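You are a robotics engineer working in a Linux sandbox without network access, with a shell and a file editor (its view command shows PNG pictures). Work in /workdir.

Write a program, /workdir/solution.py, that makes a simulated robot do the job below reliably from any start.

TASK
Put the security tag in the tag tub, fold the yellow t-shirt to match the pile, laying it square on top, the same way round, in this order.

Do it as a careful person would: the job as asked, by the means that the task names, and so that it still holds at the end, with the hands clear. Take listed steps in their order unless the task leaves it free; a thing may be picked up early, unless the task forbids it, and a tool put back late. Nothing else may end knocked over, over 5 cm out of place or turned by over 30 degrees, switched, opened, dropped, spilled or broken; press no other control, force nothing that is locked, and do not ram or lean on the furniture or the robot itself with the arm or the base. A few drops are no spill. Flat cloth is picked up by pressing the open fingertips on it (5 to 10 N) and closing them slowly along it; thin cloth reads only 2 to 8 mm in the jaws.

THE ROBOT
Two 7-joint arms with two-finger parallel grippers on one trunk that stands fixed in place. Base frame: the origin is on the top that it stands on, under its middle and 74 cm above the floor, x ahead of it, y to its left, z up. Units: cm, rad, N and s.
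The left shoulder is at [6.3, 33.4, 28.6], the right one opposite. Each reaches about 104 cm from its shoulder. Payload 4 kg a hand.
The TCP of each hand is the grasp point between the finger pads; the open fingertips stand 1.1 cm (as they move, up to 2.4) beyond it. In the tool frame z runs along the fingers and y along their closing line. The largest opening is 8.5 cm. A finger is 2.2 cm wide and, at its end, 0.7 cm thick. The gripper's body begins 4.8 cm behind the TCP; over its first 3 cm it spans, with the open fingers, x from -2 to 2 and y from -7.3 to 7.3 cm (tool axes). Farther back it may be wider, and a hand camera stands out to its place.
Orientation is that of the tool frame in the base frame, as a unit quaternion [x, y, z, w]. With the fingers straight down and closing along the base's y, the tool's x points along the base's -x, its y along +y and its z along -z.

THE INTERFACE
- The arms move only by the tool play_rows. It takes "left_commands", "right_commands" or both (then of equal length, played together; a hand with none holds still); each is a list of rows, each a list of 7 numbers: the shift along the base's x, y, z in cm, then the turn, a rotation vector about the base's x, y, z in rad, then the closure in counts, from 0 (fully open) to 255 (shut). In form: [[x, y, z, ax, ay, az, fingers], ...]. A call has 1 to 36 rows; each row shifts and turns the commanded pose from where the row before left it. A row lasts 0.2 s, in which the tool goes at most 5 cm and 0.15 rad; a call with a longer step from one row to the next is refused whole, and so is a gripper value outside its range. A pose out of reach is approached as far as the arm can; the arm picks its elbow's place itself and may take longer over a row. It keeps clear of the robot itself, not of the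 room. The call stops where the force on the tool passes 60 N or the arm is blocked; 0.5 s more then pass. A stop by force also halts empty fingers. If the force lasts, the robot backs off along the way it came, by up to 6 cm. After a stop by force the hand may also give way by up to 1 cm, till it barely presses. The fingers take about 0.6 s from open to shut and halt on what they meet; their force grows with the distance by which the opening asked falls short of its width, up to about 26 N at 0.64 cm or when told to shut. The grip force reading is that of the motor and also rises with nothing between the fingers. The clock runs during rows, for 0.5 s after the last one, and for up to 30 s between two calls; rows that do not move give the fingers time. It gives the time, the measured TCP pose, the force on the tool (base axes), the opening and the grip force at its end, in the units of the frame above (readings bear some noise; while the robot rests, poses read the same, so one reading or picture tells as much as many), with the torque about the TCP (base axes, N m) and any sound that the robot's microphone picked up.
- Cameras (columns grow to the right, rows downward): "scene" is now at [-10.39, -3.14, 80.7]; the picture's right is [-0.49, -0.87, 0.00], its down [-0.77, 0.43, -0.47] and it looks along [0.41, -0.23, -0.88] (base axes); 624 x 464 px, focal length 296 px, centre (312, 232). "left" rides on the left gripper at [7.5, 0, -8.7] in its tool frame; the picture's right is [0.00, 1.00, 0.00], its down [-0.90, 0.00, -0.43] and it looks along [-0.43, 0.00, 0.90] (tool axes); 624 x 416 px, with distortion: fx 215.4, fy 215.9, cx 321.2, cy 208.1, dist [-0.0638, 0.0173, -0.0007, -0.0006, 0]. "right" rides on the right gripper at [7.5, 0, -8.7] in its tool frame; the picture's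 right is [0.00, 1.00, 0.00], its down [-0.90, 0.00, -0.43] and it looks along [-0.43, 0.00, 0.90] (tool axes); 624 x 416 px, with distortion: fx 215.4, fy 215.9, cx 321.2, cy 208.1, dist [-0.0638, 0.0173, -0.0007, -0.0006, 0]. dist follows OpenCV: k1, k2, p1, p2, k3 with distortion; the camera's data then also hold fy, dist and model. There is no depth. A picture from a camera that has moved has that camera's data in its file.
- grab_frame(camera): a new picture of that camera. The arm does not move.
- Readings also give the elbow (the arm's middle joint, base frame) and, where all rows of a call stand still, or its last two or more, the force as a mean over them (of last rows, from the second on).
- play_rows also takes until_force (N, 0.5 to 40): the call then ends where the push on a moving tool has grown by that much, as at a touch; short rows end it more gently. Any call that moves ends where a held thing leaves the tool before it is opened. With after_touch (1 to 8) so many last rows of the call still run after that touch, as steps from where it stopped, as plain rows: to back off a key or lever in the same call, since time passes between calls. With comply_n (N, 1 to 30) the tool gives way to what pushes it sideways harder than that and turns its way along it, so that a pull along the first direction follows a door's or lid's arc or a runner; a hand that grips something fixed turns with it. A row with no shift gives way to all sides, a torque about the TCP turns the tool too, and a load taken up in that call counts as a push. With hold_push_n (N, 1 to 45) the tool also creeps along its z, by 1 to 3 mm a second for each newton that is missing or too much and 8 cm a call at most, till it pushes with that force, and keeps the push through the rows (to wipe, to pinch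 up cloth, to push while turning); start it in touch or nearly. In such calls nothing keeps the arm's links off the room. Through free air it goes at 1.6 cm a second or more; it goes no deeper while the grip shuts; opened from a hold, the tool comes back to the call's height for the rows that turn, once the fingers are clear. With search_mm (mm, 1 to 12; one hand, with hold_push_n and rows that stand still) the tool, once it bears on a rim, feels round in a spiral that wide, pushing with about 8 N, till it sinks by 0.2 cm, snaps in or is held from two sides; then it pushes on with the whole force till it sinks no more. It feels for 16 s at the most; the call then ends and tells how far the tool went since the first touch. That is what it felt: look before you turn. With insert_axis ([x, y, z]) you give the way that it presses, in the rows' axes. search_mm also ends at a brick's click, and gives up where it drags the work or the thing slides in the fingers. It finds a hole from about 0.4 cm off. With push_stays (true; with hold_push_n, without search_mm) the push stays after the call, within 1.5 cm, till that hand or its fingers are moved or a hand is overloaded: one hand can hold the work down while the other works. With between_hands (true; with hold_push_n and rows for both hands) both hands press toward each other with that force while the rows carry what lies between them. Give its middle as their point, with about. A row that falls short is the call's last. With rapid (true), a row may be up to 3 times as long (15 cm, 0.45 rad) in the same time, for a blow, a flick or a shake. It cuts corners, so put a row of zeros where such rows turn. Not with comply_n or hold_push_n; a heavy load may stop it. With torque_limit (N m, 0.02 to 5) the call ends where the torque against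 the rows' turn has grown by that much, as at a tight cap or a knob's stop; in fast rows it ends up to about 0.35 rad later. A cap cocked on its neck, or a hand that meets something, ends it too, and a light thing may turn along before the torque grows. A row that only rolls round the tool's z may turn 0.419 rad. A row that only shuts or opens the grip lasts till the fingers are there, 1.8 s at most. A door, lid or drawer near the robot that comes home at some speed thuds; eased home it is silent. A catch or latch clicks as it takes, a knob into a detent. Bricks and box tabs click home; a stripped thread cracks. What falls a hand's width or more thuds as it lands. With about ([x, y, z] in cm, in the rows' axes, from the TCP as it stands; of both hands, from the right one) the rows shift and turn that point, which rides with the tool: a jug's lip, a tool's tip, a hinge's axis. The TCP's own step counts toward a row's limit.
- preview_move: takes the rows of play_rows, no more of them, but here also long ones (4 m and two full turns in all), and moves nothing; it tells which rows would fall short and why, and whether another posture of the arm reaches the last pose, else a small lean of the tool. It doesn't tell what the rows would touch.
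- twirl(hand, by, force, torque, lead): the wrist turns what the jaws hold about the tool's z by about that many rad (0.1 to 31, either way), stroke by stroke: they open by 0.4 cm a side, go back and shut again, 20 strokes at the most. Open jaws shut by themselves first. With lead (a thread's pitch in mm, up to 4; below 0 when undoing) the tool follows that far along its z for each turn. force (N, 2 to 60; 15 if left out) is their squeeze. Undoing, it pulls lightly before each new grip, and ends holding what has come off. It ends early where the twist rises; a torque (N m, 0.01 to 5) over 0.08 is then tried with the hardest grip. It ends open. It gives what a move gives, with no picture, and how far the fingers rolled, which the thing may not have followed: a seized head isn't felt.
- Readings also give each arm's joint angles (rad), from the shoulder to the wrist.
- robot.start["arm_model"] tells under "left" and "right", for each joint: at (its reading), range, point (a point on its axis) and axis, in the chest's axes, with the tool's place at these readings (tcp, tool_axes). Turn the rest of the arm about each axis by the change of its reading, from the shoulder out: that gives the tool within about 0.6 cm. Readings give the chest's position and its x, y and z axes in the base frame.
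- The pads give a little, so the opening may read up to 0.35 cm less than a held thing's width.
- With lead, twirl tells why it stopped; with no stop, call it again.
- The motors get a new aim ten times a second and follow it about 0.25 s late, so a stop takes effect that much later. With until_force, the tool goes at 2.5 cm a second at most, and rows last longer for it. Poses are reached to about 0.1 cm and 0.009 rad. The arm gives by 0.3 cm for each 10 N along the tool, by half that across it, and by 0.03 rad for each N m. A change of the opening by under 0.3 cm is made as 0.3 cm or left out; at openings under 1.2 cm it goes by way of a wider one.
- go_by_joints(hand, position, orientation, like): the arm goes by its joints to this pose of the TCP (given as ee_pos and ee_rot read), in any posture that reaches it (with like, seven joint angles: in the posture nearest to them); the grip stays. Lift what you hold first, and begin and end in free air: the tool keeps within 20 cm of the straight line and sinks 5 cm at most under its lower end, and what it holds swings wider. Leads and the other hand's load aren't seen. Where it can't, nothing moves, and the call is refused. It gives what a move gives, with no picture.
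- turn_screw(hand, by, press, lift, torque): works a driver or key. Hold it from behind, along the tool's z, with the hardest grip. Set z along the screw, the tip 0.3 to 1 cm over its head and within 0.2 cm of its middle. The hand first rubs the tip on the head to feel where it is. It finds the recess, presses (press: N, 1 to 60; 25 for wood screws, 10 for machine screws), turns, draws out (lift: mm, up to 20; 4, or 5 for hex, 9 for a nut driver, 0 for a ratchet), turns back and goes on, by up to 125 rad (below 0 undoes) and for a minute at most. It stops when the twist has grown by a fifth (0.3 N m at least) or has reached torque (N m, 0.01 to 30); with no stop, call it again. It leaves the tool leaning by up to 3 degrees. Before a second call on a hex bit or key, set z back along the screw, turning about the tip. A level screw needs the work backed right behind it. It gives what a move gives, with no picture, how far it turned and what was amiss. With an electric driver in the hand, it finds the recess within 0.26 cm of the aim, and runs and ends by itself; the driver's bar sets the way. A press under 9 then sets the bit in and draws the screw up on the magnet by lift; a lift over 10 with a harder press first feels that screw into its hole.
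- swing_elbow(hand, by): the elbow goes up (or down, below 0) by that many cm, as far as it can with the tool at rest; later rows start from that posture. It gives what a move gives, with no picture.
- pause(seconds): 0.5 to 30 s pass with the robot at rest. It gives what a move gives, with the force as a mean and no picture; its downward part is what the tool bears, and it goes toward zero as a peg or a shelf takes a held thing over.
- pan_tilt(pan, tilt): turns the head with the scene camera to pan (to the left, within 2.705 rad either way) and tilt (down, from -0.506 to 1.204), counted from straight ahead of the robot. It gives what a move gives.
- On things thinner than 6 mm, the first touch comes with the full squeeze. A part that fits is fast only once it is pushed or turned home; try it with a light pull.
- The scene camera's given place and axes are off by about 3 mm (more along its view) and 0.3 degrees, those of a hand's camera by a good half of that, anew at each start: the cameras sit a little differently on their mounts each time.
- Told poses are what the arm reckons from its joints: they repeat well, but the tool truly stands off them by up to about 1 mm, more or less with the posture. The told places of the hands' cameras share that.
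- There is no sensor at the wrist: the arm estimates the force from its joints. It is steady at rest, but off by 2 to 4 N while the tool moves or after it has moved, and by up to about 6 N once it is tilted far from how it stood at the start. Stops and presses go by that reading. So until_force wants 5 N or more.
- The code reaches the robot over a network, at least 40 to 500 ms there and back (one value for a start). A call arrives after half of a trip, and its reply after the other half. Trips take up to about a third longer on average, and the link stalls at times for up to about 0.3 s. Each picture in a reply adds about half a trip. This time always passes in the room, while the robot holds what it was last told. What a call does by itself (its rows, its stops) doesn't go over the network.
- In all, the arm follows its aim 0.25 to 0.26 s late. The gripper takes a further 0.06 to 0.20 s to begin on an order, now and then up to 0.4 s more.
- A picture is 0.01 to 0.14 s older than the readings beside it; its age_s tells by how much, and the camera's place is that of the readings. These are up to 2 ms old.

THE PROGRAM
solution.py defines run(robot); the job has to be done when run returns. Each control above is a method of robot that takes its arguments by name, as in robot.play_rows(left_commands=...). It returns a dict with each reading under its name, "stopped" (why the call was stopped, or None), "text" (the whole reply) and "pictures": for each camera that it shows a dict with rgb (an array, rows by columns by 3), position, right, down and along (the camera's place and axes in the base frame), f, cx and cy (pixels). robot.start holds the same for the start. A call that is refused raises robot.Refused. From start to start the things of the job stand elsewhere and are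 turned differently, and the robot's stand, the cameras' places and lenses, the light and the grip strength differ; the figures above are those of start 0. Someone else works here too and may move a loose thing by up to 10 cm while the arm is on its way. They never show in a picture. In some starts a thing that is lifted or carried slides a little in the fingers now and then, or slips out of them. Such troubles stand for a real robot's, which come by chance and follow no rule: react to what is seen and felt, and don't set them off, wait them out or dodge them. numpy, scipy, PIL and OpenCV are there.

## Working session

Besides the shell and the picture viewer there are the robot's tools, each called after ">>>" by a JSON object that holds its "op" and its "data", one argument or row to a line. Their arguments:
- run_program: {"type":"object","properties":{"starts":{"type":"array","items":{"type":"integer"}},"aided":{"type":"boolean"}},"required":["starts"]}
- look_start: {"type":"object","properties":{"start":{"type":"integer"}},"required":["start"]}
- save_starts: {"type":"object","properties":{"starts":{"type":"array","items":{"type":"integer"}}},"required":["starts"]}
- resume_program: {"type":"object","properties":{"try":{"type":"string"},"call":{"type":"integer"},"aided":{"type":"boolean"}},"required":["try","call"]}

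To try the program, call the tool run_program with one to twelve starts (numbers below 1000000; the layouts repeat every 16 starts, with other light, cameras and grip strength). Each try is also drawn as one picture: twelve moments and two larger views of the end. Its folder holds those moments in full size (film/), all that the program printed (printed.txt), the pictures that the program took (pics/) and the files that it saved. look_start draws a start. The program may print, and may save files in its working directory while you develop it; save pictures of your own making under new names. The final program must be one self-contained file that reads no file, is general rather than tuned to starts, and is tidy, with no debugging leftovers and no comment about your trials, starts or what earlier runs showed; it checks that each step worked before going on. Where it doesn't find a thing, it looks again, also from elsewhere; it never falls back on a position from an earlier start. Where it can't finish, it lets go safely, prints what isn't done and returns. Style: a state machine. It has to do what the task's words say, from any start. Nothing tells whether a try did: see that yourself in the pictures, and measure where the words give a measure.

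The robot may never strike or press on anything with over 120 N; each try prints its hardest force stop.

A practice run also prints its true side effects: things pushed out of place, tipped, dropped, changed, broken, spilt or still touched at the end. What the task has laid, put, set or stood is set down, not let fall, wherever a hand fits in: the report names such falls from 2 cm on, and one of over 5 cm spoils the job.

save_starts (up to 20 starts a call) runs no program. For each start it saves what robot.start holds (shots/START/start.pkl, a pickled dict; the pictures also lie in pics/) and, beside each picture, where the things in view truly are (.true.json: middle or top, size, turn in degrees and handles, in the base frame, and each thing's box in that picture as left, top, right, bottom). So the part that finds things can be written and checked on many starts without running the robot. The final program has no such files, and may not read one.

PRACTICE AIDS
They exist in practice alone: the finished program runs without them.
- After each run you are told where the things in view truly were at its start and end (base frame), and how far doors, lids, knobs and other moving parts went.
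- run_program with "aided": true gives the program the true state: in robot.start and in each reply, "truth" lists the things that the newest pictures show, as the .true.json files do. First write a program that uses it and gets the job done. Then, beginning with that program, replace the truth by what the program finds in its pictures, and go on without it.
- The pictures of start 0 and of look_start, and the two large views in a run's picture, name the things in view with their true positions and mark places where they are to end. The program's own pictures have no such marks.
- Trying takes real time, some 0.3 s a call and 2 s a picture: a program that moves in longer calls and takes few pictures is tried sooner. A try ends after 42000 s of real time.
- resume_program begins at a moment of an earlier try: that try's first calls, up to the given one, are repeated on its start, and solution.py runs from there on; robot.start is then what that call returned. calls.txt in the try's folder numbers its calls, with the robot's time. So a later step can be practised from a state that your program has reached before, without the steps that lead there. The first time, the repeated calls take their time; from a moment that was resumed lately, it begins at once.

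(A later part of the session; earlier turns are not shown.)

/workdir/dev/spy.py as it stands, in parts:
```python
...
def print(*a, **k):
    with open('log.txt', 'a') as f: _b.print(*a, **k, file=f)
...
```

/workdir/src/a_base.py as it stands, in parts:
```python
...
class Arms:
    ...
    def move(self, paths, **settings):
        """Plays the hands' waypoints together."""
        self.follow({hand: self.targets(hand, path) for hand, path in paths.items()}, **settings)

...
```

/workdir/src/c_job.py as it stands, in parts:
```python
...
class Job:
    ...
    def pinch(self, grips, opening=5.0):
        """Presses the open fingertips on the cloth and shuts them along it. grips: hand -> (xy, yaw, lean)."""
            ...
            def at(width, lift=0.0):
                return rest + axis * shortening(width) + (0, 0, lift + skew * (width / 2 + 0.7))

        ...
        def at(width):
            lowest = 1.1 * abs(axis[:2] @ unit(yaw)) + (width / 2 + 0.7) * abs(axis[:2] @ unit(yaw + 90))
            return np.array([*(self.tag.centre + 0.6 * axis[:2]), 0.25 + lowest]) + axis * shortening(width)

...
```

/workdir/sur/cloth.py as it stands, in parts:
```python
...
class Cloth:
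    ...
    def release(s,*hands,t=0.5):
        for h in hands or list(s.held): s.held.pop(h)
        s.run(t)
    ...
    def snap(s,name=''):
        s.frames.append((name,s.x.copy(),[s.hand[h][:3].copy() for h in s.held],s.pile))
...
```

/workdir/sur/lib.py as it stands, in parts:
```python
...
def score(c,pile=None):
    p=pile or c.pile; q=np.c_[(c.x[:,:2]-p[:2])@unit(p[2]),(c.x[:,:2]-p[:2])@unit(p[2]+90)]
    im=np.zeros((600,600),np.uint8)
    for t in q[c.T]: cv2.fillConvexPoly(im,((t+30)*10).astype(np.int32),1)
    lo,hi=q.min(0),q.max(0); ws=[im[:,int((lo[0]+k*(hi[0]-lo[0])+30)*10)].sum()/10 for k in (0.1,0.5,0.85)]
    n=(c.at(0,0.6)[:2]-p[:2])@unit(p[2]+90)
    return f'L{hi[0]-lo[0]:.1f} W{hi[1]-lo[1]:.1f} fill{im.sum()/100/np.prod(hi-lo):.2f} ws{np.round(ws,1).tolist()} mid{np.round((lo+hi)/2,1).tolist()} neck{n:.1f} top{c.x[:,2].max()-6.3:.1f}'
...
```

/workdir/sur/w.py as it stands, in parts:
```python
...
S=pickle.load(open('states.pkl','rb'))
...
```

```bash
cd /workdir; cat dev/spy.py dev/d1.py dev/d2.py dev/mkvar.py dev/mock.py
```

```text
# ======================= development only =======================
import time as _time, builtins as _b
def print(*a, **k):
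    with open('log.txt', 'a') as f: _b.print(*a, **k, file=f)
class Spy:
    def __init__(s, robot):
        s.r = robot; s.start = robot.start; s.Refused = robot.Refused; s.n = 0; s.seen = {}; s.truth = {}; s.job = None; s.state = ''
        s.show(robot.start)
    def show(s, rep):
        boxes = []
        for th in rep.get('truth') or []:
            if 'own_corners' in th:
                txt = f"hem {th['own_corners'][:2]} slv {th['own_corners'][2:]} neck {th['neck']} top {th['top_z']} open {th['lies_open']}"; key = 'shirt'; s.truth['shirt'] = th
            elif 'folded' in th['name']: boxes.append(th); continue
            elif 'centre' in th and 'tag' in th['name']: txt = f"{th['centre']} {th['yaw']} tilt {th.get('tilt')}"; key = th['name']
            else: continue
            if s.seen.get(key) != txt: print('     ', key, txt)
            s.seen[key] = txt
        if boxes:
            boxes.sort(key=lambda t: -t['centre'][2]); txt = ' '.join(f"{t['centre'][:2]}{t['yaw']+90:.0f}" for t in boxes); s.truth['pile'] = boxes
            if s.seen.get('pile') != txt: print('      pile', txt)
            s.seen['pile'] = txt
    def __getattr__(s, name):
        f = getattr(s.r, name)
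        def call(**kw):
            t = _time.time(); s.n += 1
            try: rep = f(**kw)
            except s.Refused as e:
                print(f'#{s.n} REFUSED {name} {e}'); raise
            txt = []
            for h in HANDS:
                rows = kw.get(h+'_commands')
                if rows or kw.get('hand') == h:
                    yaw, lean = yaw_and_lean(Rotation.from_quat(rep[h+'_ee_rot'])); p = np.array(rep[h+'_ee_pos'])+TIP*finger_axis(lean)
                    err = ''
                    if rows:
                        e = norm(np.array(s.last[h+'_ee_pos'])+np.array(rows)[:, :3].sum(0)-rep[h+'_ee_pos']); err = f' n{len(rows)}'+(f' ERR{e:.1f}' if e > 0.7 else '')
                    txt.append(f"{h[0]} {np.round(p,1).tolist()} {yaw%360:.0f} {np.round(lean).astype(int).tolist()} F{norm(rep[h+'_force']):.0f} w{rep[h+'_grip_width']} q{np.round(rep[h+'_joint angles'],1).tolist()}{err}".replace(', ', ','))
            print(f"#{s.n} t={rep.get('t')} real={_time.time()-t:.0f}", name if name != 'play_rows' else '', kw.get('camera', ''), *txt)
            if rep.get('stopped') or 'ERR' in ''.join(txt): print('      TEXT', str(rep.get('stopped')), ' | '.join(l for l in str(rep.get('text')).split('\n') if not l.startswith(('left_', 'right_', 't:', 'chest', 'head')))[:300])
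            s.last = {**s.last, **rep}; s.show(rep)
            if name == 'grab_frame':
                import pickle
                p = rep['pictures'][kw['camera']]; tag = f"p{s.n:03d}_{s.state}"
                pickle.dump({**p, 'truth': rep.get('truth'), 'shift': np.mean(s.job.scene_shifts, 0) if s.job.scene_shifts and kw['camera'] == 'scene' else np.zeros(2), 'pile': s.job.pile and (s.job.pile.centre.copy(), s.job.pile.yaw), 'tips': {h: s.job.arms.tip(h) for h in HANDS}}, open(tag+'.pkl', 'wb'))
            return rep
        return call
STATES = [n for n, f in vars(Job).items() if callable(f) and f.__code__.co_argcount == 1 and n not in ('run', 'report', 'trailing', 'holding', 'park', 'look_at_pile', 'put_down')]
def spied(robot, cls, **params):
    spy = Spy(robot); spy.last = dict(robot.start); job = cls(spy); spy.job = job
    for k, v in params.items(): setattr(job, k, v)
    print('PARAMS', params)
    for n in STATES:
        def wrapped(f=getattr(job, n), n=n):
            spy.state = n; print('==', n); return f()
        setattr(job, n, wrapped)
    try: job.run()
    except Stop: print('STOPPED')
    except Exception:
        import traceback; print('CRASH', traceback.format_exc())
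    return job
class Stop(BaseException): pass
class Dev(Job):
    TRIES = 2
    def recover(s, state):
        if state in ('survey', 'take_tag', 'place_tag', 'check_tag', 'plan_lane', 'fetch_pile', 'return_pile'): return Job.recover(s, state)
        s.scene(); raise Stop()
    def give_up(s, state):
        print('GIVEN UP', state); raise Stop()
    def carry(s, *a, **k):
        Job.carry(s, *a, **k); s.scene()
    def inspect(s):
        r = Job.inspect(s); s.park(s.near); s.scene(); return r
def variant(robot, table):
    f = robot.start['pictures']['scene']['f']
    return table[min(table, key=lambda k: abs(k-f))]
class Dry(Job):
    fake = False; TRIES = 2
    def holding(s, *hands): return True if s.fake else Job.holding(s, *hands)
    def take_sleeve(s):
        s.fake = True; s.turn = 0.0
        s.arms.travel({s.first: To((30, s.lane_y + 17*SIDE[s.first], 22.5), yaw=195, lean=(0, 0))})
        return 'take_hem' if not getattr(s, 'SPREAD', 0) else 'spread'
    def pinch(s, grips, opening=5.0):
        return Job.pinch(s, grips, opening)
    def shirt(s, view):
        st = s.robot.state; X = s.land_x; y = s.fold_y
        if st == 'take_hem': X = min(s.edge-2, 41); y = s.lane_y; half = [(15.6, 0), (15.6, 22)]; sg = 1
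        elif st in ('lay_flat', 'take_waist'): sg = 1; half = [(5.5, 0), (14, 5), (20, 9), (19, 17), (15.7, 17), (15.7, 22.2 if s.collar < 0 else 35)]
        else: sg = s.collar; X = (26.0 if sg > 0 else min(s.edge - 0.7, 42.0)) + sg*22.2; half = [(5.5, 0), (5.5, 1), (15.7, 1), (15.7, 6), (21, 9), (19, 17), (15.7, 17), (15.7, 22.2)]
        P = [(X-sg*d, y+u) for u, d in half]+[(X-sg*d, y-u) for u, d in half[::-1]]
        m = np.zeros(CELLS.shape[:2], np.uint8); cv2.fillPoly(m, [np.round((np.array(P)-CELLS[0,0])/CELL).astype(np.int32)[:, ::-1]], 1)
        view.print_on = lambda b: b if s.collar > 0 else b & False
        return m > 0
def run(robot): spied(robot, Dry, **(variant(robot, TABLE) if 'TABLE' in globals() else {}))
TABLE = {313.5: {}, 319.6: {'FOLD': 8.0, 'SLEEVE_LEVEL': 4.0, 'BITE': 6.0}, 280.8: {'SLEEVE_LEVEL': 8.0, 'BITE': 7.0, 'ROLL': 0.0}, 270.3: {'FOLD': 8.0, 'HOLD': 6.2, 'ROLL': 20.0}, 295.2: {}, 295.0: {'FOLD': 8.0, 'SLEEVE_LEVEL': 4.0, 'BITE': 6.0}, 275.9: {'SLEEVE_LEVEL': 8.0, 'BITE': 7.0, 'ROLL': 0.0}, 294.5: {'FOLD': 8.0, 'HOLD': 6.2, 'ROLL': 20.0}, 238.8: {}, 294.0: {'FOLD': 8.0, 'SLEEVE_LEVEL': 4.0, 'BITE': 6.0}, 250.1: {'SLEEVE_LEVEL': 8.0, 'BITE': 7.0, 'ROLL': 0.0}, 313.7: {'FOLD': 8.0, 'HOLD': 6.2, 'ROLL': 20.0}}
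def run(robot): spied(robot, Dev, **variant(robot, TABLE))
# usage: mkvar.py name "start:dict(...)" ... ; writes a table keyed by scene focal length
import sys, pickle
def table(pairs):
    out = {}
    for s, d in pairs:
        f = pickle.load(open(f'/workdir/shots/{s}/start.pkl','rb'))['pictures']['scene']['f']
        assert all(abs(f-g) > 1e-4 for g in out), s
        out[float(f)] = d
    return out
import sys, pickle, json, glob, numpy as np, os
from scipy.spatial.transform import Rotation as Rot
sys.path.insert(0,'/workdir')
import solution as S
class Mock:
    class Refused(Exception): pass
    def __init__(s, k):
        s.start = pickle.load(open(f'/workdir/shots/{k}/start.pkl','rb'))
        s.st = dict(s.start); s.t = 0; s.wound = {h: S.Arms(s).yaw(h) for h in S.HANDS}
    def rep(s): return {**s.st, 't': round(s.t,1), 'stopped': None, 'text': ''}
    def play_rows(s, left_commands=None, right_commands=None, **kw):
        n = len(left_commands or right_commands); assert 1 <= n <= 36
        worst = 99; notes = set()
        for i in range(n):
            for h, rows in (('left', left_commands), ('right', right_commands)):
                if not rows: continue
                assert len(rows) == n
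                r = rows[i]; assert np.linalg.norm(r[:3]) <= 5.0001 and np.linalg.norm(r[3:6]) <= .15, r
                s.st[h+'_ee_pos'] = list(np.array(s.st[h+'_ee_pos'])+r[:3])
                s.st[h+'_ee_rot'] = (Rot.from_rotvec(r[3:6])*Rot.from_quat(s.st[h+'_ee_rot'])).as_quat()
                s.st[h+'_grip_width'] = (2.0 if 'tag' in getattr(s, 'spy').state else 0.3) if r[6] > 230 else 5
                yaw, lean = S.yaw_and_lean(Rot.from_quat(s.st[h+'_ee_rot'])); tip = np.array(s.st[h+'_ee_pos'])+2.4*S.finger_axis(lean)
                s.wound[h] += S.wrap(yaw-s.wound[h]); d = s.wound[h]-S.middle_yaw(h, tip, lean)
                q = list(s.st[h+'_joint angles']); q[6] = -S.SIDE[h]*np.radians(d); s.st[h+'_joint angles'] = q
                if abs(d) > 128: notes.add(f'YAW {h} {round(d/10)*10}')
                if np.hypot(*lean) > 50: notes.add(f'LEAN {h} {round(np.hypot(*lean)/10)*10}')
                st = S.strain(h, tip, lean[None])[0]
                if st > 1.5: notes.add(f'STRAIN {h} {round(st/2)*2}')
            def balls(h):
                R = Rot.from_quat(s.st[h+'_ee_rot']); p = np.array(s.st[h+'_ee_pos'])
                B = np.array([[0,0,0,2.5],[0,3.5,-6,3],[0,-3.5,-6,3],[0,0,-11,4.5],[7.5,0,-9,2.5],[-6,0,-10,2],[0,0,-18,4.7],[5.5,0,-18,3.5],[0,0,-25,4.7],[0,0,-31,5.5]])
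                return p+R.apply(B[:,:3]), B[:,3]
            (a, ra), (c, rc) = balls('left'), balls('right')
            worst = min(worst, (np.linalg.norm(a[:,None]-c[None],axis=2)-ra[:,None]-rc[None]).min())
        if worst < 1.5: notes.add(f'CLEARANCE {worst:.1f}')
        if notes: S.print('   NOTE', s.spy.state, *sorted(notes))
        for h in ('left','right'): s.st[h+'_ee_pos'] = np.round(s.st[h+'_ee_pos'],3).tolist()
        s.t += n*.2+.5
        return s.rep()
    def go_by_joints(s, **k): return s.rep()
    def grab_frame(s, camera):
        return {**s.rep(), 'pictures': {camera: s.start['pictures']['scene']}}
    def pan_tilt(s, **k): return s.rep()
    def pause(s, seconds): s.t += seconds; return s.rep()

if __name__ == '__main__':
    os.chdir('/workdir'); import t_see; os.makedirs('/tmp/mock', exist_ok=True); os.chdir('/tmp/mock')
    S.tub_holds_tag = lambda v: v.eye[2] < 999 and S.JOB.tries['place_tag'] > 0
    S.find_pile = lambda v, h=0: S.Box(S.JOB.pile.centre.copy(), PY, 0.3) if S.JOB.pile else S.Box(np.array(PC), PY, 0.3)
    ji = S.Job.__init__
    def jh(self, r): ji(self, r); S.JOB = self
    S.Job.__init__ = jh
    S.find_tag = lambda v, w=None: S.Box(np.array(G['tag']['centre'][:2]), G['tag']['yaw'], 0.3)
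    S.find_tub = lambda v: S.Box(np.array(TUB[k][:2]), TUB[k][2], 0.3)
    S.front_edge = lambda v, y: 58 if k in (2,3,4,9,11,14) else 45 if k in (0,7,10,12) else 39.5
    from t_see import truth_of
    TUB = {0:(27.6,-39.1,2),1:(22.4,-28.5,173),2:(19.3,26.7,119),3:(17.8,21,15),4:(19.9,19.1,-90),5:(10.1,-19.1,90),6:(10.1,-19.1,90),7:(15.1,-19.1,90),8:(10.1,-19.1,90),9:(19.9,19.1,-90),10:(24.7,-52.8,-5),11:(19.9,19.1,-90)}
    PILE = {0:(27,25,174),1:(9.9,51.8,166),2:(25.8,-51.8,-14),3:(22,-51,0),4:(11.6,-57.5,2),5:(14,52,170),6:(17.3,52,178),7:(22,63,193),8:(18,57,180),9:(25,-58,18),10:(25.7,10.6,177),11:(9,-52,-4),12:(25.3,58.6,180),13:(6.2,59,180),14:(28.7,-44.5,0),15:(13,58,180)}
    init = S.Spy.__init__
    def hook(self, robot): init(self, robot); robot.spy = self
    S.Spy.__init__ = hook
    for k in map(int, sys.argv[1:]):
        open('log.txt','w').close()
        G = truth_of(sum((json.load(open(f))['things'] for f in glob.glob(f'/workdir/shots/{k}/pics/*.true.json')), [])); PC, PY = PILE[k][:2], PILE[k][2]
        if k not in TUB: TUB[k] = (*G['tub']['centre'][:2], G['tub']['yaw']) if 'tub' in G else (10.1,-19.1,90)
        m = Mock(k); S.run(m)
        L = open('log.txt').read().split('\n'); os.system(f'cp log.txt log{k}.txt')
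        print('=====', k, 't', round(m.t), ' '.join(l[3:] for l in L if l.startswith('== ')))
        crash = False
        for i, l in enumerate(L):
            crash |= l.startswith('CRASH')
            if crash: print(l)
            elif l.startswith('   NOTE'): print(l, '|', next((x for x in L[i:] if x.startswith('#')), '')[:150])
```

```bash
cd /workdir/sur; ls -t | head -20; cat w.py; cat t8.py
```

```text
t8.py
w.py
states.pkl
mkstates.py
t7.py
u.py
t6.py
z.py
t5.py
t4.py
t3.py
cloth.py
lib.py
t2.py
t1.py
from u import *
import pickle
S=pickle.load(open('states.pkl','rb'))
P1=((4,31),(0,27),(-5,23.5),(-10,19.5),(-10,18.5))
P2=((-4,17),(2,13.5),(7,7.5),(9,2))
def lay(i,yaw=0,u=9,p1=P1,p2=P2,lean=35,o=5,inset=1.3,pull=0.0,hang=34,endlean=None,snap=1):
    c=copy.deepcopy(S[i]); x1=c.x[:,0].max(); xc=c.x[:,0].min(); x0=c.at(9,2.3)[0]; yn=c.at(0,0.6)[1]
    c.pinch({'l':((x0+inset,yn-u),yaw),'r':((x1-inset-0.3,yn-u),yaw)},o)
    X={'l':c.hand['l'][0]-pull,'r':c.hand['r'][0]+pull}
    if yaw==90: X={'l':X['l']+0.8,'r':X['r']-0.8}
    go=lambda pts,v: c.move({h:[(X[h],y,z,yaw,0,l) for y,z,l in pts] for h in 'lr'},v)
    go([(yn-u+2,8,0),(yn-u+6,20,10),(0,hang+3,lean),(0,hang+3,lean)],20)
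    py=p1[0][0]; c.pile=((x1+xc)/2,py,180)
    if snap>1: c.snap()
    go([(py-q,z+6.3,lean) for q,z in p1],12)
    if snap>1: c.snap()
    n=len(p2); el=lean if endlean is None else endlean
    go([(py-q,z+6.3,lean+(el-lean)*(k+1)/n) for k,(q,z) in enumerate(p2)],12)
    if snap>1: c.snap()
    c.release(t=0.4); c.snap(f'{i}')
    return c
from w import *
def path(t=3.5,far=-10,zl=13.5,e=6.2,H=27.8,bow=1.0):
    p1=((t+2,H+2),(t-1,H-1),(far,zl+1.5),(far,zl))
    p2=tuple((far+k*(e-far),2+(zl-2)*((1-k)+bow*0.25*np.sin(np.pi*k))) for k in (0.3,0.6,0.85,1))
    return dict(p1=p1,p2=p2)
def f(a):
    k,m=a; row=[]
    for i in range(6):
        c=lay(i,**path(**k),**m); print(a,i,score(c)); row+=c.row(size=270,half=17)
    return row
if __name__=='__main__': par(f,[({},{}),(dict(bow=0),{}),(dict(t=5.5,far=-8),{}),({},dict(lean=10)),({},dict(lean=45,o=4,u=8.7)),(dict(far=-7,zl=14.5),dict(lean=25))])
```

```bash
cd /workdir/sur; cat cloth.py | head -150; cat lib.py
```

```text
"""My own coarse single-sheet model of the shirt, for comparing fold sequences offline."""
import numpy as np, cv2, time
from scipy.spatial import Delaunay
from scipy.spatial.transform import Rotation as R
HALF = [(0,0.6),(5.5,0),(6.2,1.2),(14.5,5),(21.3,9),(18.8,17.3),(15.75,16.5),(15.75,41.5),(0,41.5)]
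POLY = np.array(HALF[:-1]+[(-u,d) for u,d in HALF[-2:0:-1]])
def mesh(h):
    pts=[]
    for a,b in zip(POLY,np.roll(POLY,-1,0)):
        n=max(1,round(np.linalg.norm(b-a)/h)); pts+=[a+(b-a)*i/n for i in range(n)]
    P=POLY.astype(np.float32); rng=np.random.default_rng(0)
    for j,d in enumerate(np.arange(41.5,0,-h*0.866)):
        for u in (np.arange(-15,16)+0.5*(j%2))*h:
            if cv2.pointPolygonTest(P,(float(u),float(d)),True)>0.55*h: pts.append(np.array([u,d])+rng.normal(0,0.08*h,2))
    pts=np.array(pts); T=Delaunay(pts).simplices
    a,b,c=(pts[T[:,i]] for i in range(3)); ar=((b-a)[:,0]*(c-a)[:,1]-(b-a)[:,1]*(c-a)[:,0])/2
    keep=[abs(A)>0.2 and cv2.pointPolygonTest(P,tuple(map(float,pts[t].mean(0))),True)>0.1 for t,A in zip(T,ar)]
    T=T[keep]; ar=ar[keep]; T[ar<0]=T[ar<0][:,::-1]
    return pts,T
def unit(a): return np.array([np.cos(np.radians(a)),np.sin(np.radians(a))])
def rot(yaw,lean):
    l=np.radians(lean); return R.from_rotvec([l[1],-l[0],0])*R.from_euler('z',yaw,degrees=True)
import scipy.sparse as sp
from scipy.spatial import cKDTree
G=980.; DT=0.0006; SUB=10; TH=0.42
dot=lambda a,b: np.einsum('ij,ij->i',a,b)
class Cloth:
    def __init__(s,h=1.6,stiff=1.0,edge=200,pile=None,collar=(41,0),down=180,face=-1,mu=0.8,mut=0.7,z0=0):
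        s.uv,s.T=mesh(h); n=s.n=len(s.uv); s.edge=edge; s.pile=pile; s.face=face; s.mu=mu; s.mut=mut; s.h=h
        d=unit(down); a=np.array([-d[1],d[0]])*face
        s.x=np.c_[np.array(collar)+s.uv[:,1:]*d+s.uv[:,:1]*a,np.full(n,0.2+z0)]; s.v=np.zeros((n,3))
        E={}
        for t in s.T:
            for i in range(3): E.setdefault(tuple(sorted((t[i],t[(i+1)%3]))),[]).append(t[(i+2)%3])
        e=np.array(list(E)); m=len(e)
        s.D=sp.csr_matrix((np.tile([1.,-1],m),(np.repeat(np.arange(m),2),e.ravel())),(m,n)); s.Dt=s.D.T.tocsr()
        s.L=np.linalg.norm(s.D@s.uv,axis=1); s.k=2.6e5
        U=s.uv; cr=lambda a,b:abs(a[0]*b[1]-a[1]*b[0]); cot=lambda a,b:(a@b)/cr(a,b); r=[];c=[];v=[];k=0
        for (i,j),o in E.items():
            if len(o)<2: continue
            p,q=o; e0=U[j]-U[i]; c01=cot(e0,U[p]-U[i]); c02=cot(e0,U[q]-U[i]); c03=cot(-e0,U[p]-U[j]); c04=cot(-e0,U[q]-U[j])
            A=(cr(e0,U[p]-U[i])+cr(e0,U[q]-U[i]))/2; w=np.sqrt(1/A)
            r+=[k]*4; c+=[i,j,p,q]; v+=[w*(c03+c04),w*(c01+c02),-w*(c01+c03),-w*(c02+c04)]; k+=1
        K=sp.csr_matrix((v,(r,c)),(k,n)); s.Q=(K.T@K*(G*stiff**3/(0.866*h*h))).tocsr()
        s.cen=U[s.T].mean(1); s.slip=np.zeros((3,n,3))
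        s.hand={}; s.held={}; s.frames=[]; s.time=0
    def contacts(s):
        x,n,T=s.x,s.n,s.T; t=x[T]
        P=cKDTree(x).sparse_distance_matrix(cKDTree(t.mean(1)),0.95*s.h,output_type='ndarray'); i,j=P['i'],P['j']
        du=s.uv[i]-s.cen[j]; k=dot(du,du)>(1.3*s.h)**2; i,j=i[k],j[k]
        N=np.cross(t[:,1]-t[:,0],t[:,2]-t[:,0]); A=np.sqrt(dot(N,N)); N/=A[:,None]
        r=x[i]-t[j,0]; hgt=dot(r,N[j]); k=np.abs(hgt)<TH+0.3; i,j,r,hgt=i[k],j[k],r[k],hgt[k]
        g1=np.cross(t[:,2]-t[:,0],N)/A[:,None]; g2=np.cross(N,t[:,1]-t[:,0])/A[:,None]
        b1,b2=dot(r,g1[j]),dot(r,g2[j]); B=np.c_[1-b1-b2,b1,b2]; out=np.maximum(-B.min(1),0)
        k=out<0.2; i,j,hgt,B,out=i[k],j[k],hgt[k],B[k],out[k]
        VN=np.zeros((n,3)); np.add.at(VN,T.ravel(),np.repeat(N,3,0))
        nn=N[j]*np.sign(hgt)[:,None]; slot=(dot(nn,VN[i])>0).astype(int)
        o=np.argsort(np.abs(hgt)+2*out); _,f=np.unique((slot*n+i)[o],return_index=True); k=o[f]
        i,j,B,nn,slot=i[k],j[k],B[k],nn[k],slot[k]
        # table and pile
        best=np.full(n,9.); gn=np.zeros((n,3))
        for c,yaw,half in [((s.edge-200,0,-2),0,(200,200,2))]+([((*s.pile[:2],0),s.pile[2],(10.5,8.5,6.3))] if s.pile is not None else []):
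            M=R.from_euler('z',yaw,degrees=True).as_matrix(); q=(x-c)@M; dd=np.abs(q)-half+0.6; o=np.maximum(dd,0); dist=np.sqrt(dot(o,o))
            w=(o/np.maximum(dist,1e-9)[:,None]*np.sign(q))@M.T; w[dist==0]=(0,0,1); dist=dist-0.6; k=dist<best; best[k]=dist[k]; gn[k]=w[k]
        g=np.where(best<0.5)[0]; m=len(i)
        C=sp.csr_matrix((np.r_[np.c_[np.ones(m),-B].ravel(),np.ones(len(g))],np.r_[np.c_[i,T[j]].ravel(),g],np.r_[np.arange(m+1)*4,4*m+1+np.arange(len(g))]),(m+len(g),n))
        nn=np.r_[nn,gn[g]]; off=np.r_[np.full(m,TH),dot(x[g],gn[g])-best[g]+0.2]
        return C,nn,off,np.r_[slot,np.full(len(g),2)],np.r_[i,g],np.r_[np.full(m,s.mu),np.full(len(g),s.mut)],np.r_[np.full(m,7e4),np.full(len(g),3e5)]
    def step(s):
        C,nn,off,slot,ids,mu,kc=s.contacts(); Ct=C.T.tocsr(); u=s.slip[slot,ids]; x,v=s.x,s.v; u-=nn*dot(u,nn)[:,None]
        pins=[(i,(s.hand[h][:3]+rot(s.hand[h][3],s.hand[h][4:6]).apply(loc)-x[i])/(SUB*DT)) for h,(i,loc) in s.held.items()]
        for _ in range(SUB):
            y=x+v*0.0004; e=s.D@y; l=np.sqrt(dot(e,e))
            a=s.Dt@(e*(s.k*(s.L/l-1))[:,None])-s.Q@(x+v*0.002)
            cv=C@v; vn=dot(cv,nn); fn=np.maximum(kc*(off-dot(C@x,nn)),0); fn=np.maximum(fn-(fn>0)*vn*120,0)
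            vt=cv-nn*vn[:,None]; u+=vt*DT; u*=np.minimum(1,mu*fn/(kc*np.sqrt(dot(u,u))+1e-9))[:,None]
            a+=Ct@(nn*fn[:,None]-u*kc[:,None]); a[:,2]-=G
            v*=1-4*DT; v+=a*DT
            for i,w in pins: v[i]=w
            x+=v*DT
        s.slip[:]=0; s.slip[slot,ids]=u; s.time+=SUB*DT
    def at(s,u,d): return s.x[np.argmin(np.linalg.norm(s.uv-(u,d),axis=1))]
    def run(s,t,f=None):
        k=max(1,round(t/DT/SUB))
        for i in range(k):
            if f: f((i+1)/k)
            s.step()
    def pinch(s,grips,opening=5.0):
        """grips: hand -> (xy, yaw along the pads, lean)."""
        plans={}; x=s.x.copy(); taken=np.zeros(s.n,bool)
        for h,(p,yaw,*lean) in grips.items():
            p=np.array(p[:2],float); a=(x[:,:2]-p)@unit(yaw); c=(x[:,:2]-p)@unit(yaw+90)
            ids=np.where((np.abs(a)<1.25)&(np.abs(c)<opening/2+0.3)&(x[:,2]>-1))[0]
            base=x[ids,2].min()-0.2 if len(ids) else 0; base=6.3 if base>5.5 else 0
            lean=np.array(lean[0] if lean else (0,0),float)
            s.hand[h]=np.array([*p,base,yaw,*lean]); inv=rot(yaw,lean).inv()
            now=inv.apply(x[ids]-s.hand[h][:3]); lay=np.minimum(x[ids,2]-base,3)
            if not len(ids): print('pinch misses',h); continue
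            ang=np.clip(c[ids]/0.6,-1,1)
            goal=np.c_[a[ids],ang*(0.2+0.3*lay),0.2+np.maximum(opening/2-np.abs(c[ids]),0)+0.3*lay*(1-np.abs(ang))]
            s.held[h]=(ids,now); plans[h]=(now,goal)
        def f(k):
            for h,(now,goal) in plans.items():
                loc=now+(goal-now)*k; loc[:,2]=now[:,2]+(goal-now)[:,2]*np.sqrt(1-(1-k)**2); s.held[h]=(s.held[h][0],loc)
        s.run(0.6,f)
    def release(s,*hands,t=0.5):
        for h in hands or list(s.held): s.held.pop(h)
        s.run(t)
    def move(s,paths,v=20):
        """paths: hand -> [(x,y,z[,yaw[,lx,ly]])]"""
        for i in range(max(map(len,paths.values()))):
            A={h:s.hand[h].copy() for h in paths}; B={h:s.hand[h].copy() for h in paths}
            for h,p in paths.items():
                q=p[min(i,len(p)-1)]; B[h][:len(q)]=q
            t=max(max(np.linalg.norm((B[h]-A[h])[:3])/v,np.linalg.norm((B[h]-A[h])[3:])/60) for h in paths)
            def f(k):
                for h in paths: s.hand[h]=A[h]+(B[h]-A[h])*k
            s.run(t if t>1e-6 else 0.6,f)
    def snap(s,name=''):
        s.frames.append((name,s.x.copy(),[s.hand[h][:3].copy() for h in s.held],s.pile))
    def draw(s,x,tips,name,pile,size=300,half=27,view='top'):
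        c=(x.min(0)+x.max(0))/2; k=size/2/half
        B=np.array([[0,-1,0],[-1,0,0],[0,0,1.]]) if view=='top' else np.array([[0.6,-0.8,0],[-0.27,-0.2,-0.94],[-0.75,-0.57,0.34]])
        P=lambda q:((np.asarray(q)-c)@B.T)[...,:2]*k+size/2
        im=np.full((size,size,3),(150,130,110),np.uint8)
        for gx in range(-20,80,5):
            for gy in range(-80,81,5):
                if gx<=s.edge: cv2.circle(im,tuple(int(v) for v in P((gx,gy,0))),1,(255,255,255),-1)
        if pile is not None:
            q=[(*(np.array(pile[:2])+a*10.5*unit(pile[2])+b*8.5*unit(pile[2]+90)),6.3) for a,b in ((1,1),(1,-1),(-1,-1),(-1,1))]
            cv2.fillPoly(im,[P(q).astype(np.int32)],(90,90,200))
        t=x[s.T]; N=np.cross(t[:,1]-t[:,0],t[:,2]-t[:,0]); N/=np.linalg.norm(N,axis=1)[:,None]+1e-9
        uv=s.uv[s.T].mean(1)
        for i in np.argsort((t.mean(1)-c)@B[2]):
            front=(N[i]@B[2])<0; n=N[i]*np.sign(N[i]@B[2])
            col=np.array((40,200,245) if front else (120,190,200),float)
            if front and np.hypot(uv[i,0]/5,(uv[i,1]-13)/3)<1: col=np.array((200,150,40.))
            if uv[i,1]<2.2 and abs(uv[i,0])<5.5: col=np.array((40,90,230.))
            sh=0.5+0.5*max(0,n@(B[2]*0.8+B[0]*0.4-B[1]*0.45))
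            cv2.fillConvexPoly(im,(P(t[i])*16).astype(np.int32),tuple(col*sh),cv2.LINE_AA,4)
        for q in tips: cv2.circle(im,tuple(int(v) for v in P(q)),4,(0,0,0),-1)
        cv2.putText(im,f'{name} top{x[:,2].max():.1f}',(4,14),0,0.42,(0,0,255),1); return im
    def row(s,**k):
        return [s.draw(x,t,n,p,view='side' if x[:,2].max()>16 else 'top',**k) for n,x,t,p in s.frames]
def sheet(rows,out='/workdir/v/m.png'):
    n=max(map(len,rows)); cv2.imwrite(out,np.vstack([np.hstack(r+[r[0]*0]*(n-len(r))) for r in rows]))
import os; os.environ['OMP_NUM_THREADS']=os.environ['OPENBLAS_NUM_THREADS']='1'
from cloth import *
from multiprocessing import Pool
import copy, sys
LR=(('l',1),('r',-1))
def par(f,args,**k):
    with Pool(2) as p: rows=p.map(f,args,1)
    sheet(rows)
def hem_hang(c,x=44,half=14.4):
    a=c.at(0,41.5); c.pinch({h:((a[0]+0.8,s*half),90) for h,s in LR})
    c.move({h:[(a[0]+8,s*half,15),(x-12,s*half,35),(x,s*half,44),(x,s*half,44),(x,s*half,44)] for h,s in LR})
def fold_over(c,h,end,rise,lean,v=15):
    st=c.hand[h].copy(); end=np.array(end,float)
    c.move({h:[(*(st[:3]+k*(end-st[:3])+(0,0,g*rise)),st[3],*(k*np.array(lean))) for k,g in ((0.12,0.55),(0.35,0.92),(0.6,0.95),(0.85,0.5),(1,0))]},v)
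    c.release(h)
def score(c,pile=None):
    p=pile or c.pile; q=np.c_[(c.x[:,:2]-p[:2])@unit(p[2]),(c.x[:,:2]-p[:2])@unit(p[2]+90)]
    im=np.zeros((600,600),np.uint8)
    for t in q[c.T]: cv2.fillConvexPoly(im,((t+30)*10).astype(np.int32),1)
    lo,hi=q.min(0),q.max(0); ws=[im[:,int((lo[0]+k*(hi[0]-lo[0])+30)*10)].sum()/10 for k in (0.1,0.5,0.85)]
    n=(c.at(0,0.6)[:2]-p[:2])@unit(p[2]+90)
    return f'L{hi[0]-lo[0]:.1f} W{hi[1]-lo[1]:.1f} fill{im.sum()/100/np.prod(hi-lo):.2f} ws{np.round(ws,1).tolist()} mid{np.round((lo+hi)/2,1).tolist()} neck{n:.1f} top{c.x[:,2].max()-6.3:.1f}'
def edge_at(c,s,x,w=0.9):
    m=np.abs(c.x[:,0]-x)<w; return (s*c.x[m,1]).max()
```

```bash
cd /workdir/sur; cat > t9.py <<'EOF'
from w import *
def lay2(i,leans,t=3.0,e=6.0,u=9.2,o=5):
    c=copy.deepcopy(S[i]); x1=c.x[:,0].max(); xc=c.x[:,0].min(); x0=c.at(9,2.3)[0]; yn=c.at(0,0.6)[1]
    c.pinch({'l':((x0+1.3,yn-u),0),'r':((x1-1.9,yn-u),0)},o)
    X={'l':c.hand['l'][0]-0.1,'r':c.hand['r'][0]+0.1}; Ls=dict(zip('lr',leans))
    go=lambda pts,v: c.move({h:[(X[h],y,z,0,0,l*Ls[h]) for y,z,l in pts] for h in 'lr'},v)
    go([(yn-u+2,8,0.1),(yn-u+6,20,0.4),(0,38,1),(0,38,1)],20)
    py=t+2.5; c.pile=((x1+xc)/2,py,180)
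    go([(py-q,z+6.3,1) for q,z in ((t+2,29.8),(t-1,26.8),(t-7,21),(-10,15.3),(-10,13.8))],12)
    go([(py-(-10+s*(e+10)),z+6.3,1) for s,z in ((0.3,11),(0.6,7.6),(0.85,4.2),(1,2.2))],12)
    c.release(t=0.4); c.snap(f'{i} {leans}')
    return c
def f(a):
    row=[]
    for i in range(5):
        c=lay2(i,a); print(a,i,score(c)); row+=c.row(size=250,half=17)
    return row
if __name__=='__main__': par(f,[(30,38),(0,45),(-15,60),(45,0),(60,-15),(0,0)])
EOF
time python t9.py 2>&1 | cut -c1-120
```

```text
(30, 38) 0 L21.7 W17.9 fill0.92 ws[17.4, 17.0, 17.3] mid[-0.3, 0.3] neck-0.5 top2.8
(30, 38) 1 L21.6 W17.7 fill0.93 ws[17.5, 16.8, 16.7] mid[-0.2, 0.2] neck-0.4 top3.0
(30, 38) 2 L21.8 W18.2 fill0.90 ws[17.4, 17.2, 17.2] mid[-0.0, 0.3] neck-0.6 top2.7
(30, 38) 3 L21.9 W17.8 fill0.92 ws[16.7, 17.1, 17.8] mid[-0.1, 0.3] neck-0.6 top3.2
(30, 38) 4 L21.9 W17.8 fill0.93 ws[17.1, 17.1, 17.0] mid[-0.5, 0.2] neck-0.9 top2.9
(45, 0) 0 L21.9 W18.0 fill0.90 ws[16.2, 17.0, 17.8] mid[-0.3, 0.4] neck-0.5 top3.3
(45, 0) 1 L22.2 W17.8 fill0.91 ws[17.7, 17.1, 16.9] mid[-0.2, 0.1] neck-0.1 top2.9
(45, 0) 2 L22.0 W17.7 fill0.92 ws[17.4, 17.2, 17.0] mid[-0.1, 0.1] neck-0.7 top2.9
(45, 0) 3 L22.0 W18.2 fill0.91 ws[17.3, 17.3, 17.5] mid[-0.0, 0.2] neck-0.6 top2.7
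(45, 0) 4 L21.8 W17.7 fill0.94 ws[17.5, 17.0, 17.4] mid[-0.4, 0.2] neck-0.8 top2.9
(60, -15) 0 L22.0 W17.8 fill0.90 ws[15.9, 17.0, 16.9] mid[-0.3, 0.3] neck-0.4 top3.3
(60, -15) 1 L22.3 W17.8 fill0.91 ws[17.6, 17.1, 17.1] mid[-0.2, 0.2] neck-0.0 top2.8
(60, -15) 2 L22.1 W17.7 fill0.91 ws[16.8, 17.0, 16.8] mid[-0.2, 0.0] neck-0.6 top3.3
(60, -15) 3 L22.3 W17.9 fill0.90 ws[16.6, 17.1, 17.3] mid[-0.1, 0.3] neck-0.4 top3.1
(60, -15) 4 L22.1 W17.4 fill0.93 ws[16.2, 17.0, 17.5] mid[-0.2, 0.1] neck-0.4 top3.6
(0, 45) 0 L21.5 W17.4 fill0.94 ws[17.3, 17.1, 17.3] mid[-0.2, 0.1] neck-1.0 top3.0
(0, 45) 1 L21.4 W17.9 fill0.93 ws[17.5, 17.1, 16.6] mid[-0.1, 0.1] neck-0.8 top2.9
(0, 45) 2 L21.6 W17.8 fill0.93 ws[17.3, 17.4, 17.5] mid[-0.1, 0.2] neck-0.9 top2.8
(0, 45) 3 L21.7 W17.6 fill0.94 ws[17.1, 17.3, 17.4] mid[-0.1, -0.0] neck-0.8 top2.9
(0, 45) 4 L21.5 W17.8 fill0.93 ws[17.1, 17.2, 17.1] mid[-0.2, 0.1] neck-1.2 top3.5
(-15, 60) 0 L21.5 W17.6 fill0.94 ws[17.3, 17.3, 17.6] mid[-0.1, -0.1] neck-1.3 top3.0
(-15, 60) 1 L21.4 W18.0 fill0.92 ws[17.5, 17.0, 16.7] mid[-0.3, 0.1] neck-0.7 top3.3
(-15, 60) 2 L21.7 W17.5 fill0.94 ws[17.2, 17.4, 17.2] mid[-0.2, 0.2] neck-1.1 top2.8
(-15, 60) 3 L21.8 W17.5 fill0.94 ws[17.0, 17.2, 17.4] mid[-0.2, 0.1] neck-0.9 top2.8
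(-15, 60) 4 L22.3 W17.7 fill0.92 ws[17.3, 17.2, 17.1] mid[-0.5, 0.0] neck-1.2 top2.9
(0, 0) 0 L21.7 W17.7 fill0.93 ws[17.2, 17.5, 16.8] mid[-0.3, -0.1] neck-1.2 top3.2
(0, 0) 1 L21.5 W17.9 fill0.94 ws[17.8, 17.6, 17.1] mid[-0.4, -0.1] neck-0.8 top3.1
(0, 0) 2 L21.8 W17.8 fill0.93 ws[17.6, 17.5, 17.5] mid[-0.1, -0.0] neck-1.1 top2.9
(0, 0) 3 L21.7 W18.0 fill0.95 ws[17.9, 17.7, 17.9] mid[-0.0, -0.1] neck-1.0 top2.8
(0, 0) 4 L21.6 W17.7 fill0.94 ws[17.3, 17.5, 17.2] mid[-0.2, -0.1] neck-1.3 top3.4
real	1m38.642s
user	3m14.009s
sys	0m0.337s
```

```bash
cd /workdir; ls runs | tail -15; ls shots/2/pics; python - <<'EOF'
import cv2, numpy as np, glob
ims=[cv2.resize(cv2.imread(f'shots/{k}/pics/000_scene.png'),(500,372)) for k in (2,3,4,9,11,14)]
cv2.imwrite('v/m.png',np.vstack([np.hstack(ims[:3]),np.hstack(ims[3:])]))
EOF
grep -n "wall" -r dev/*.py src_old/*.py | head
```

```text
014_start7
014_start8
014_start9
015_start1
015_start10
015_start11
015_start12
015_start13
015_start2
015_start4
015_start5
015_start6
015_start7
015_start8
015_start9
000_left.json
000_left.png
000_left.true.json
000_right.json
000_right.png
000_right.true.json
000_scene.json
000_scene.png
000_scene.true.json
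dev/e5.py:5:    print('wall', time.time())
dev/e5.py:33:    print('wall', time.time())
```

View /workdir/v/m.png

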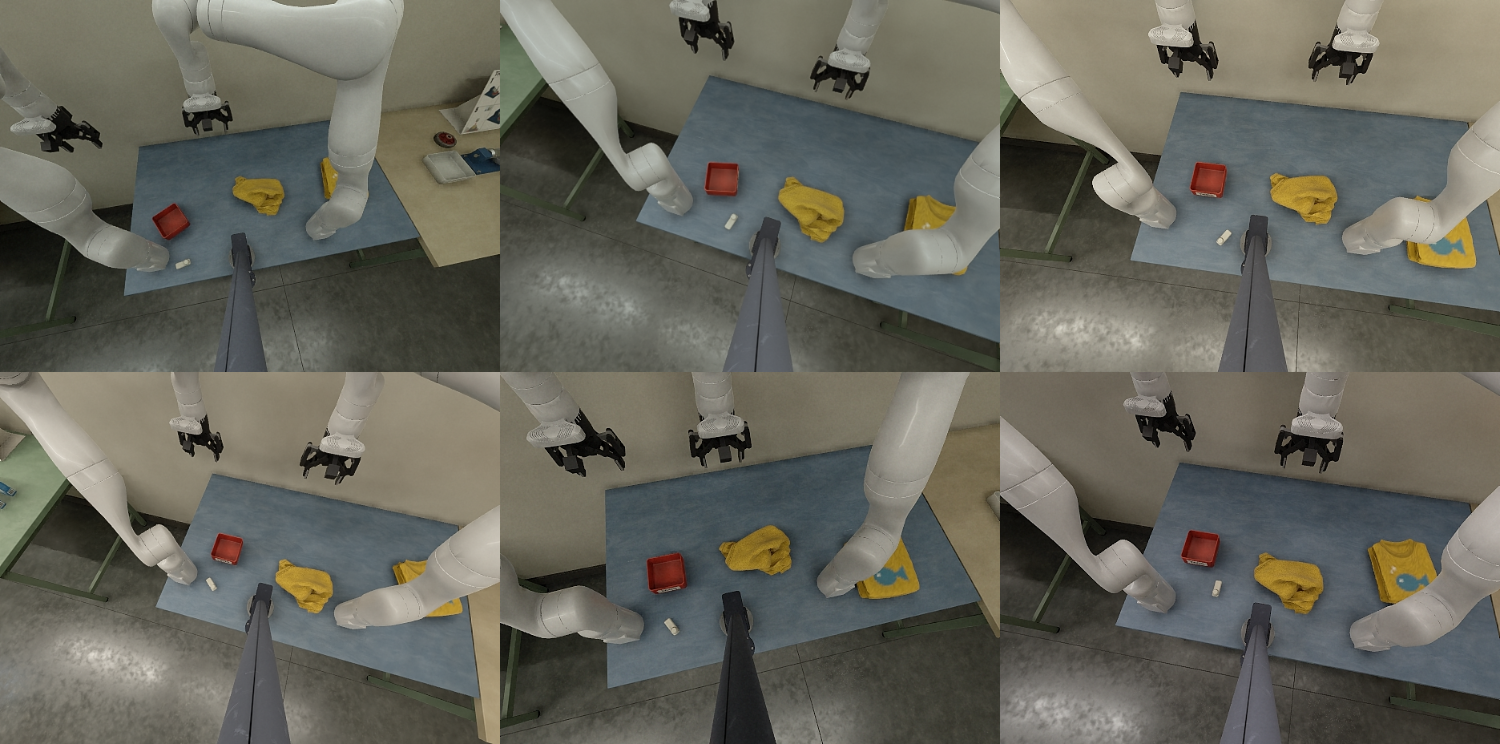

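```bash
cd /workdir; python - <<'EOF'
import cv2, numpy as np, glob
ims=[cv2.resize(cv2.imread(f'shots/{k}/pics/000_scene.png'),(374,278)) for k in (0,1,5,6,7,8,10,12,13,15)]
ims+=[ims[0]*0]*2
cv2.imwrite('v/m.png',np.vstack([np.hstack(ims[i:i+4]) for i in (0,4,8)]))
EOF
```

```text
(no output)
```

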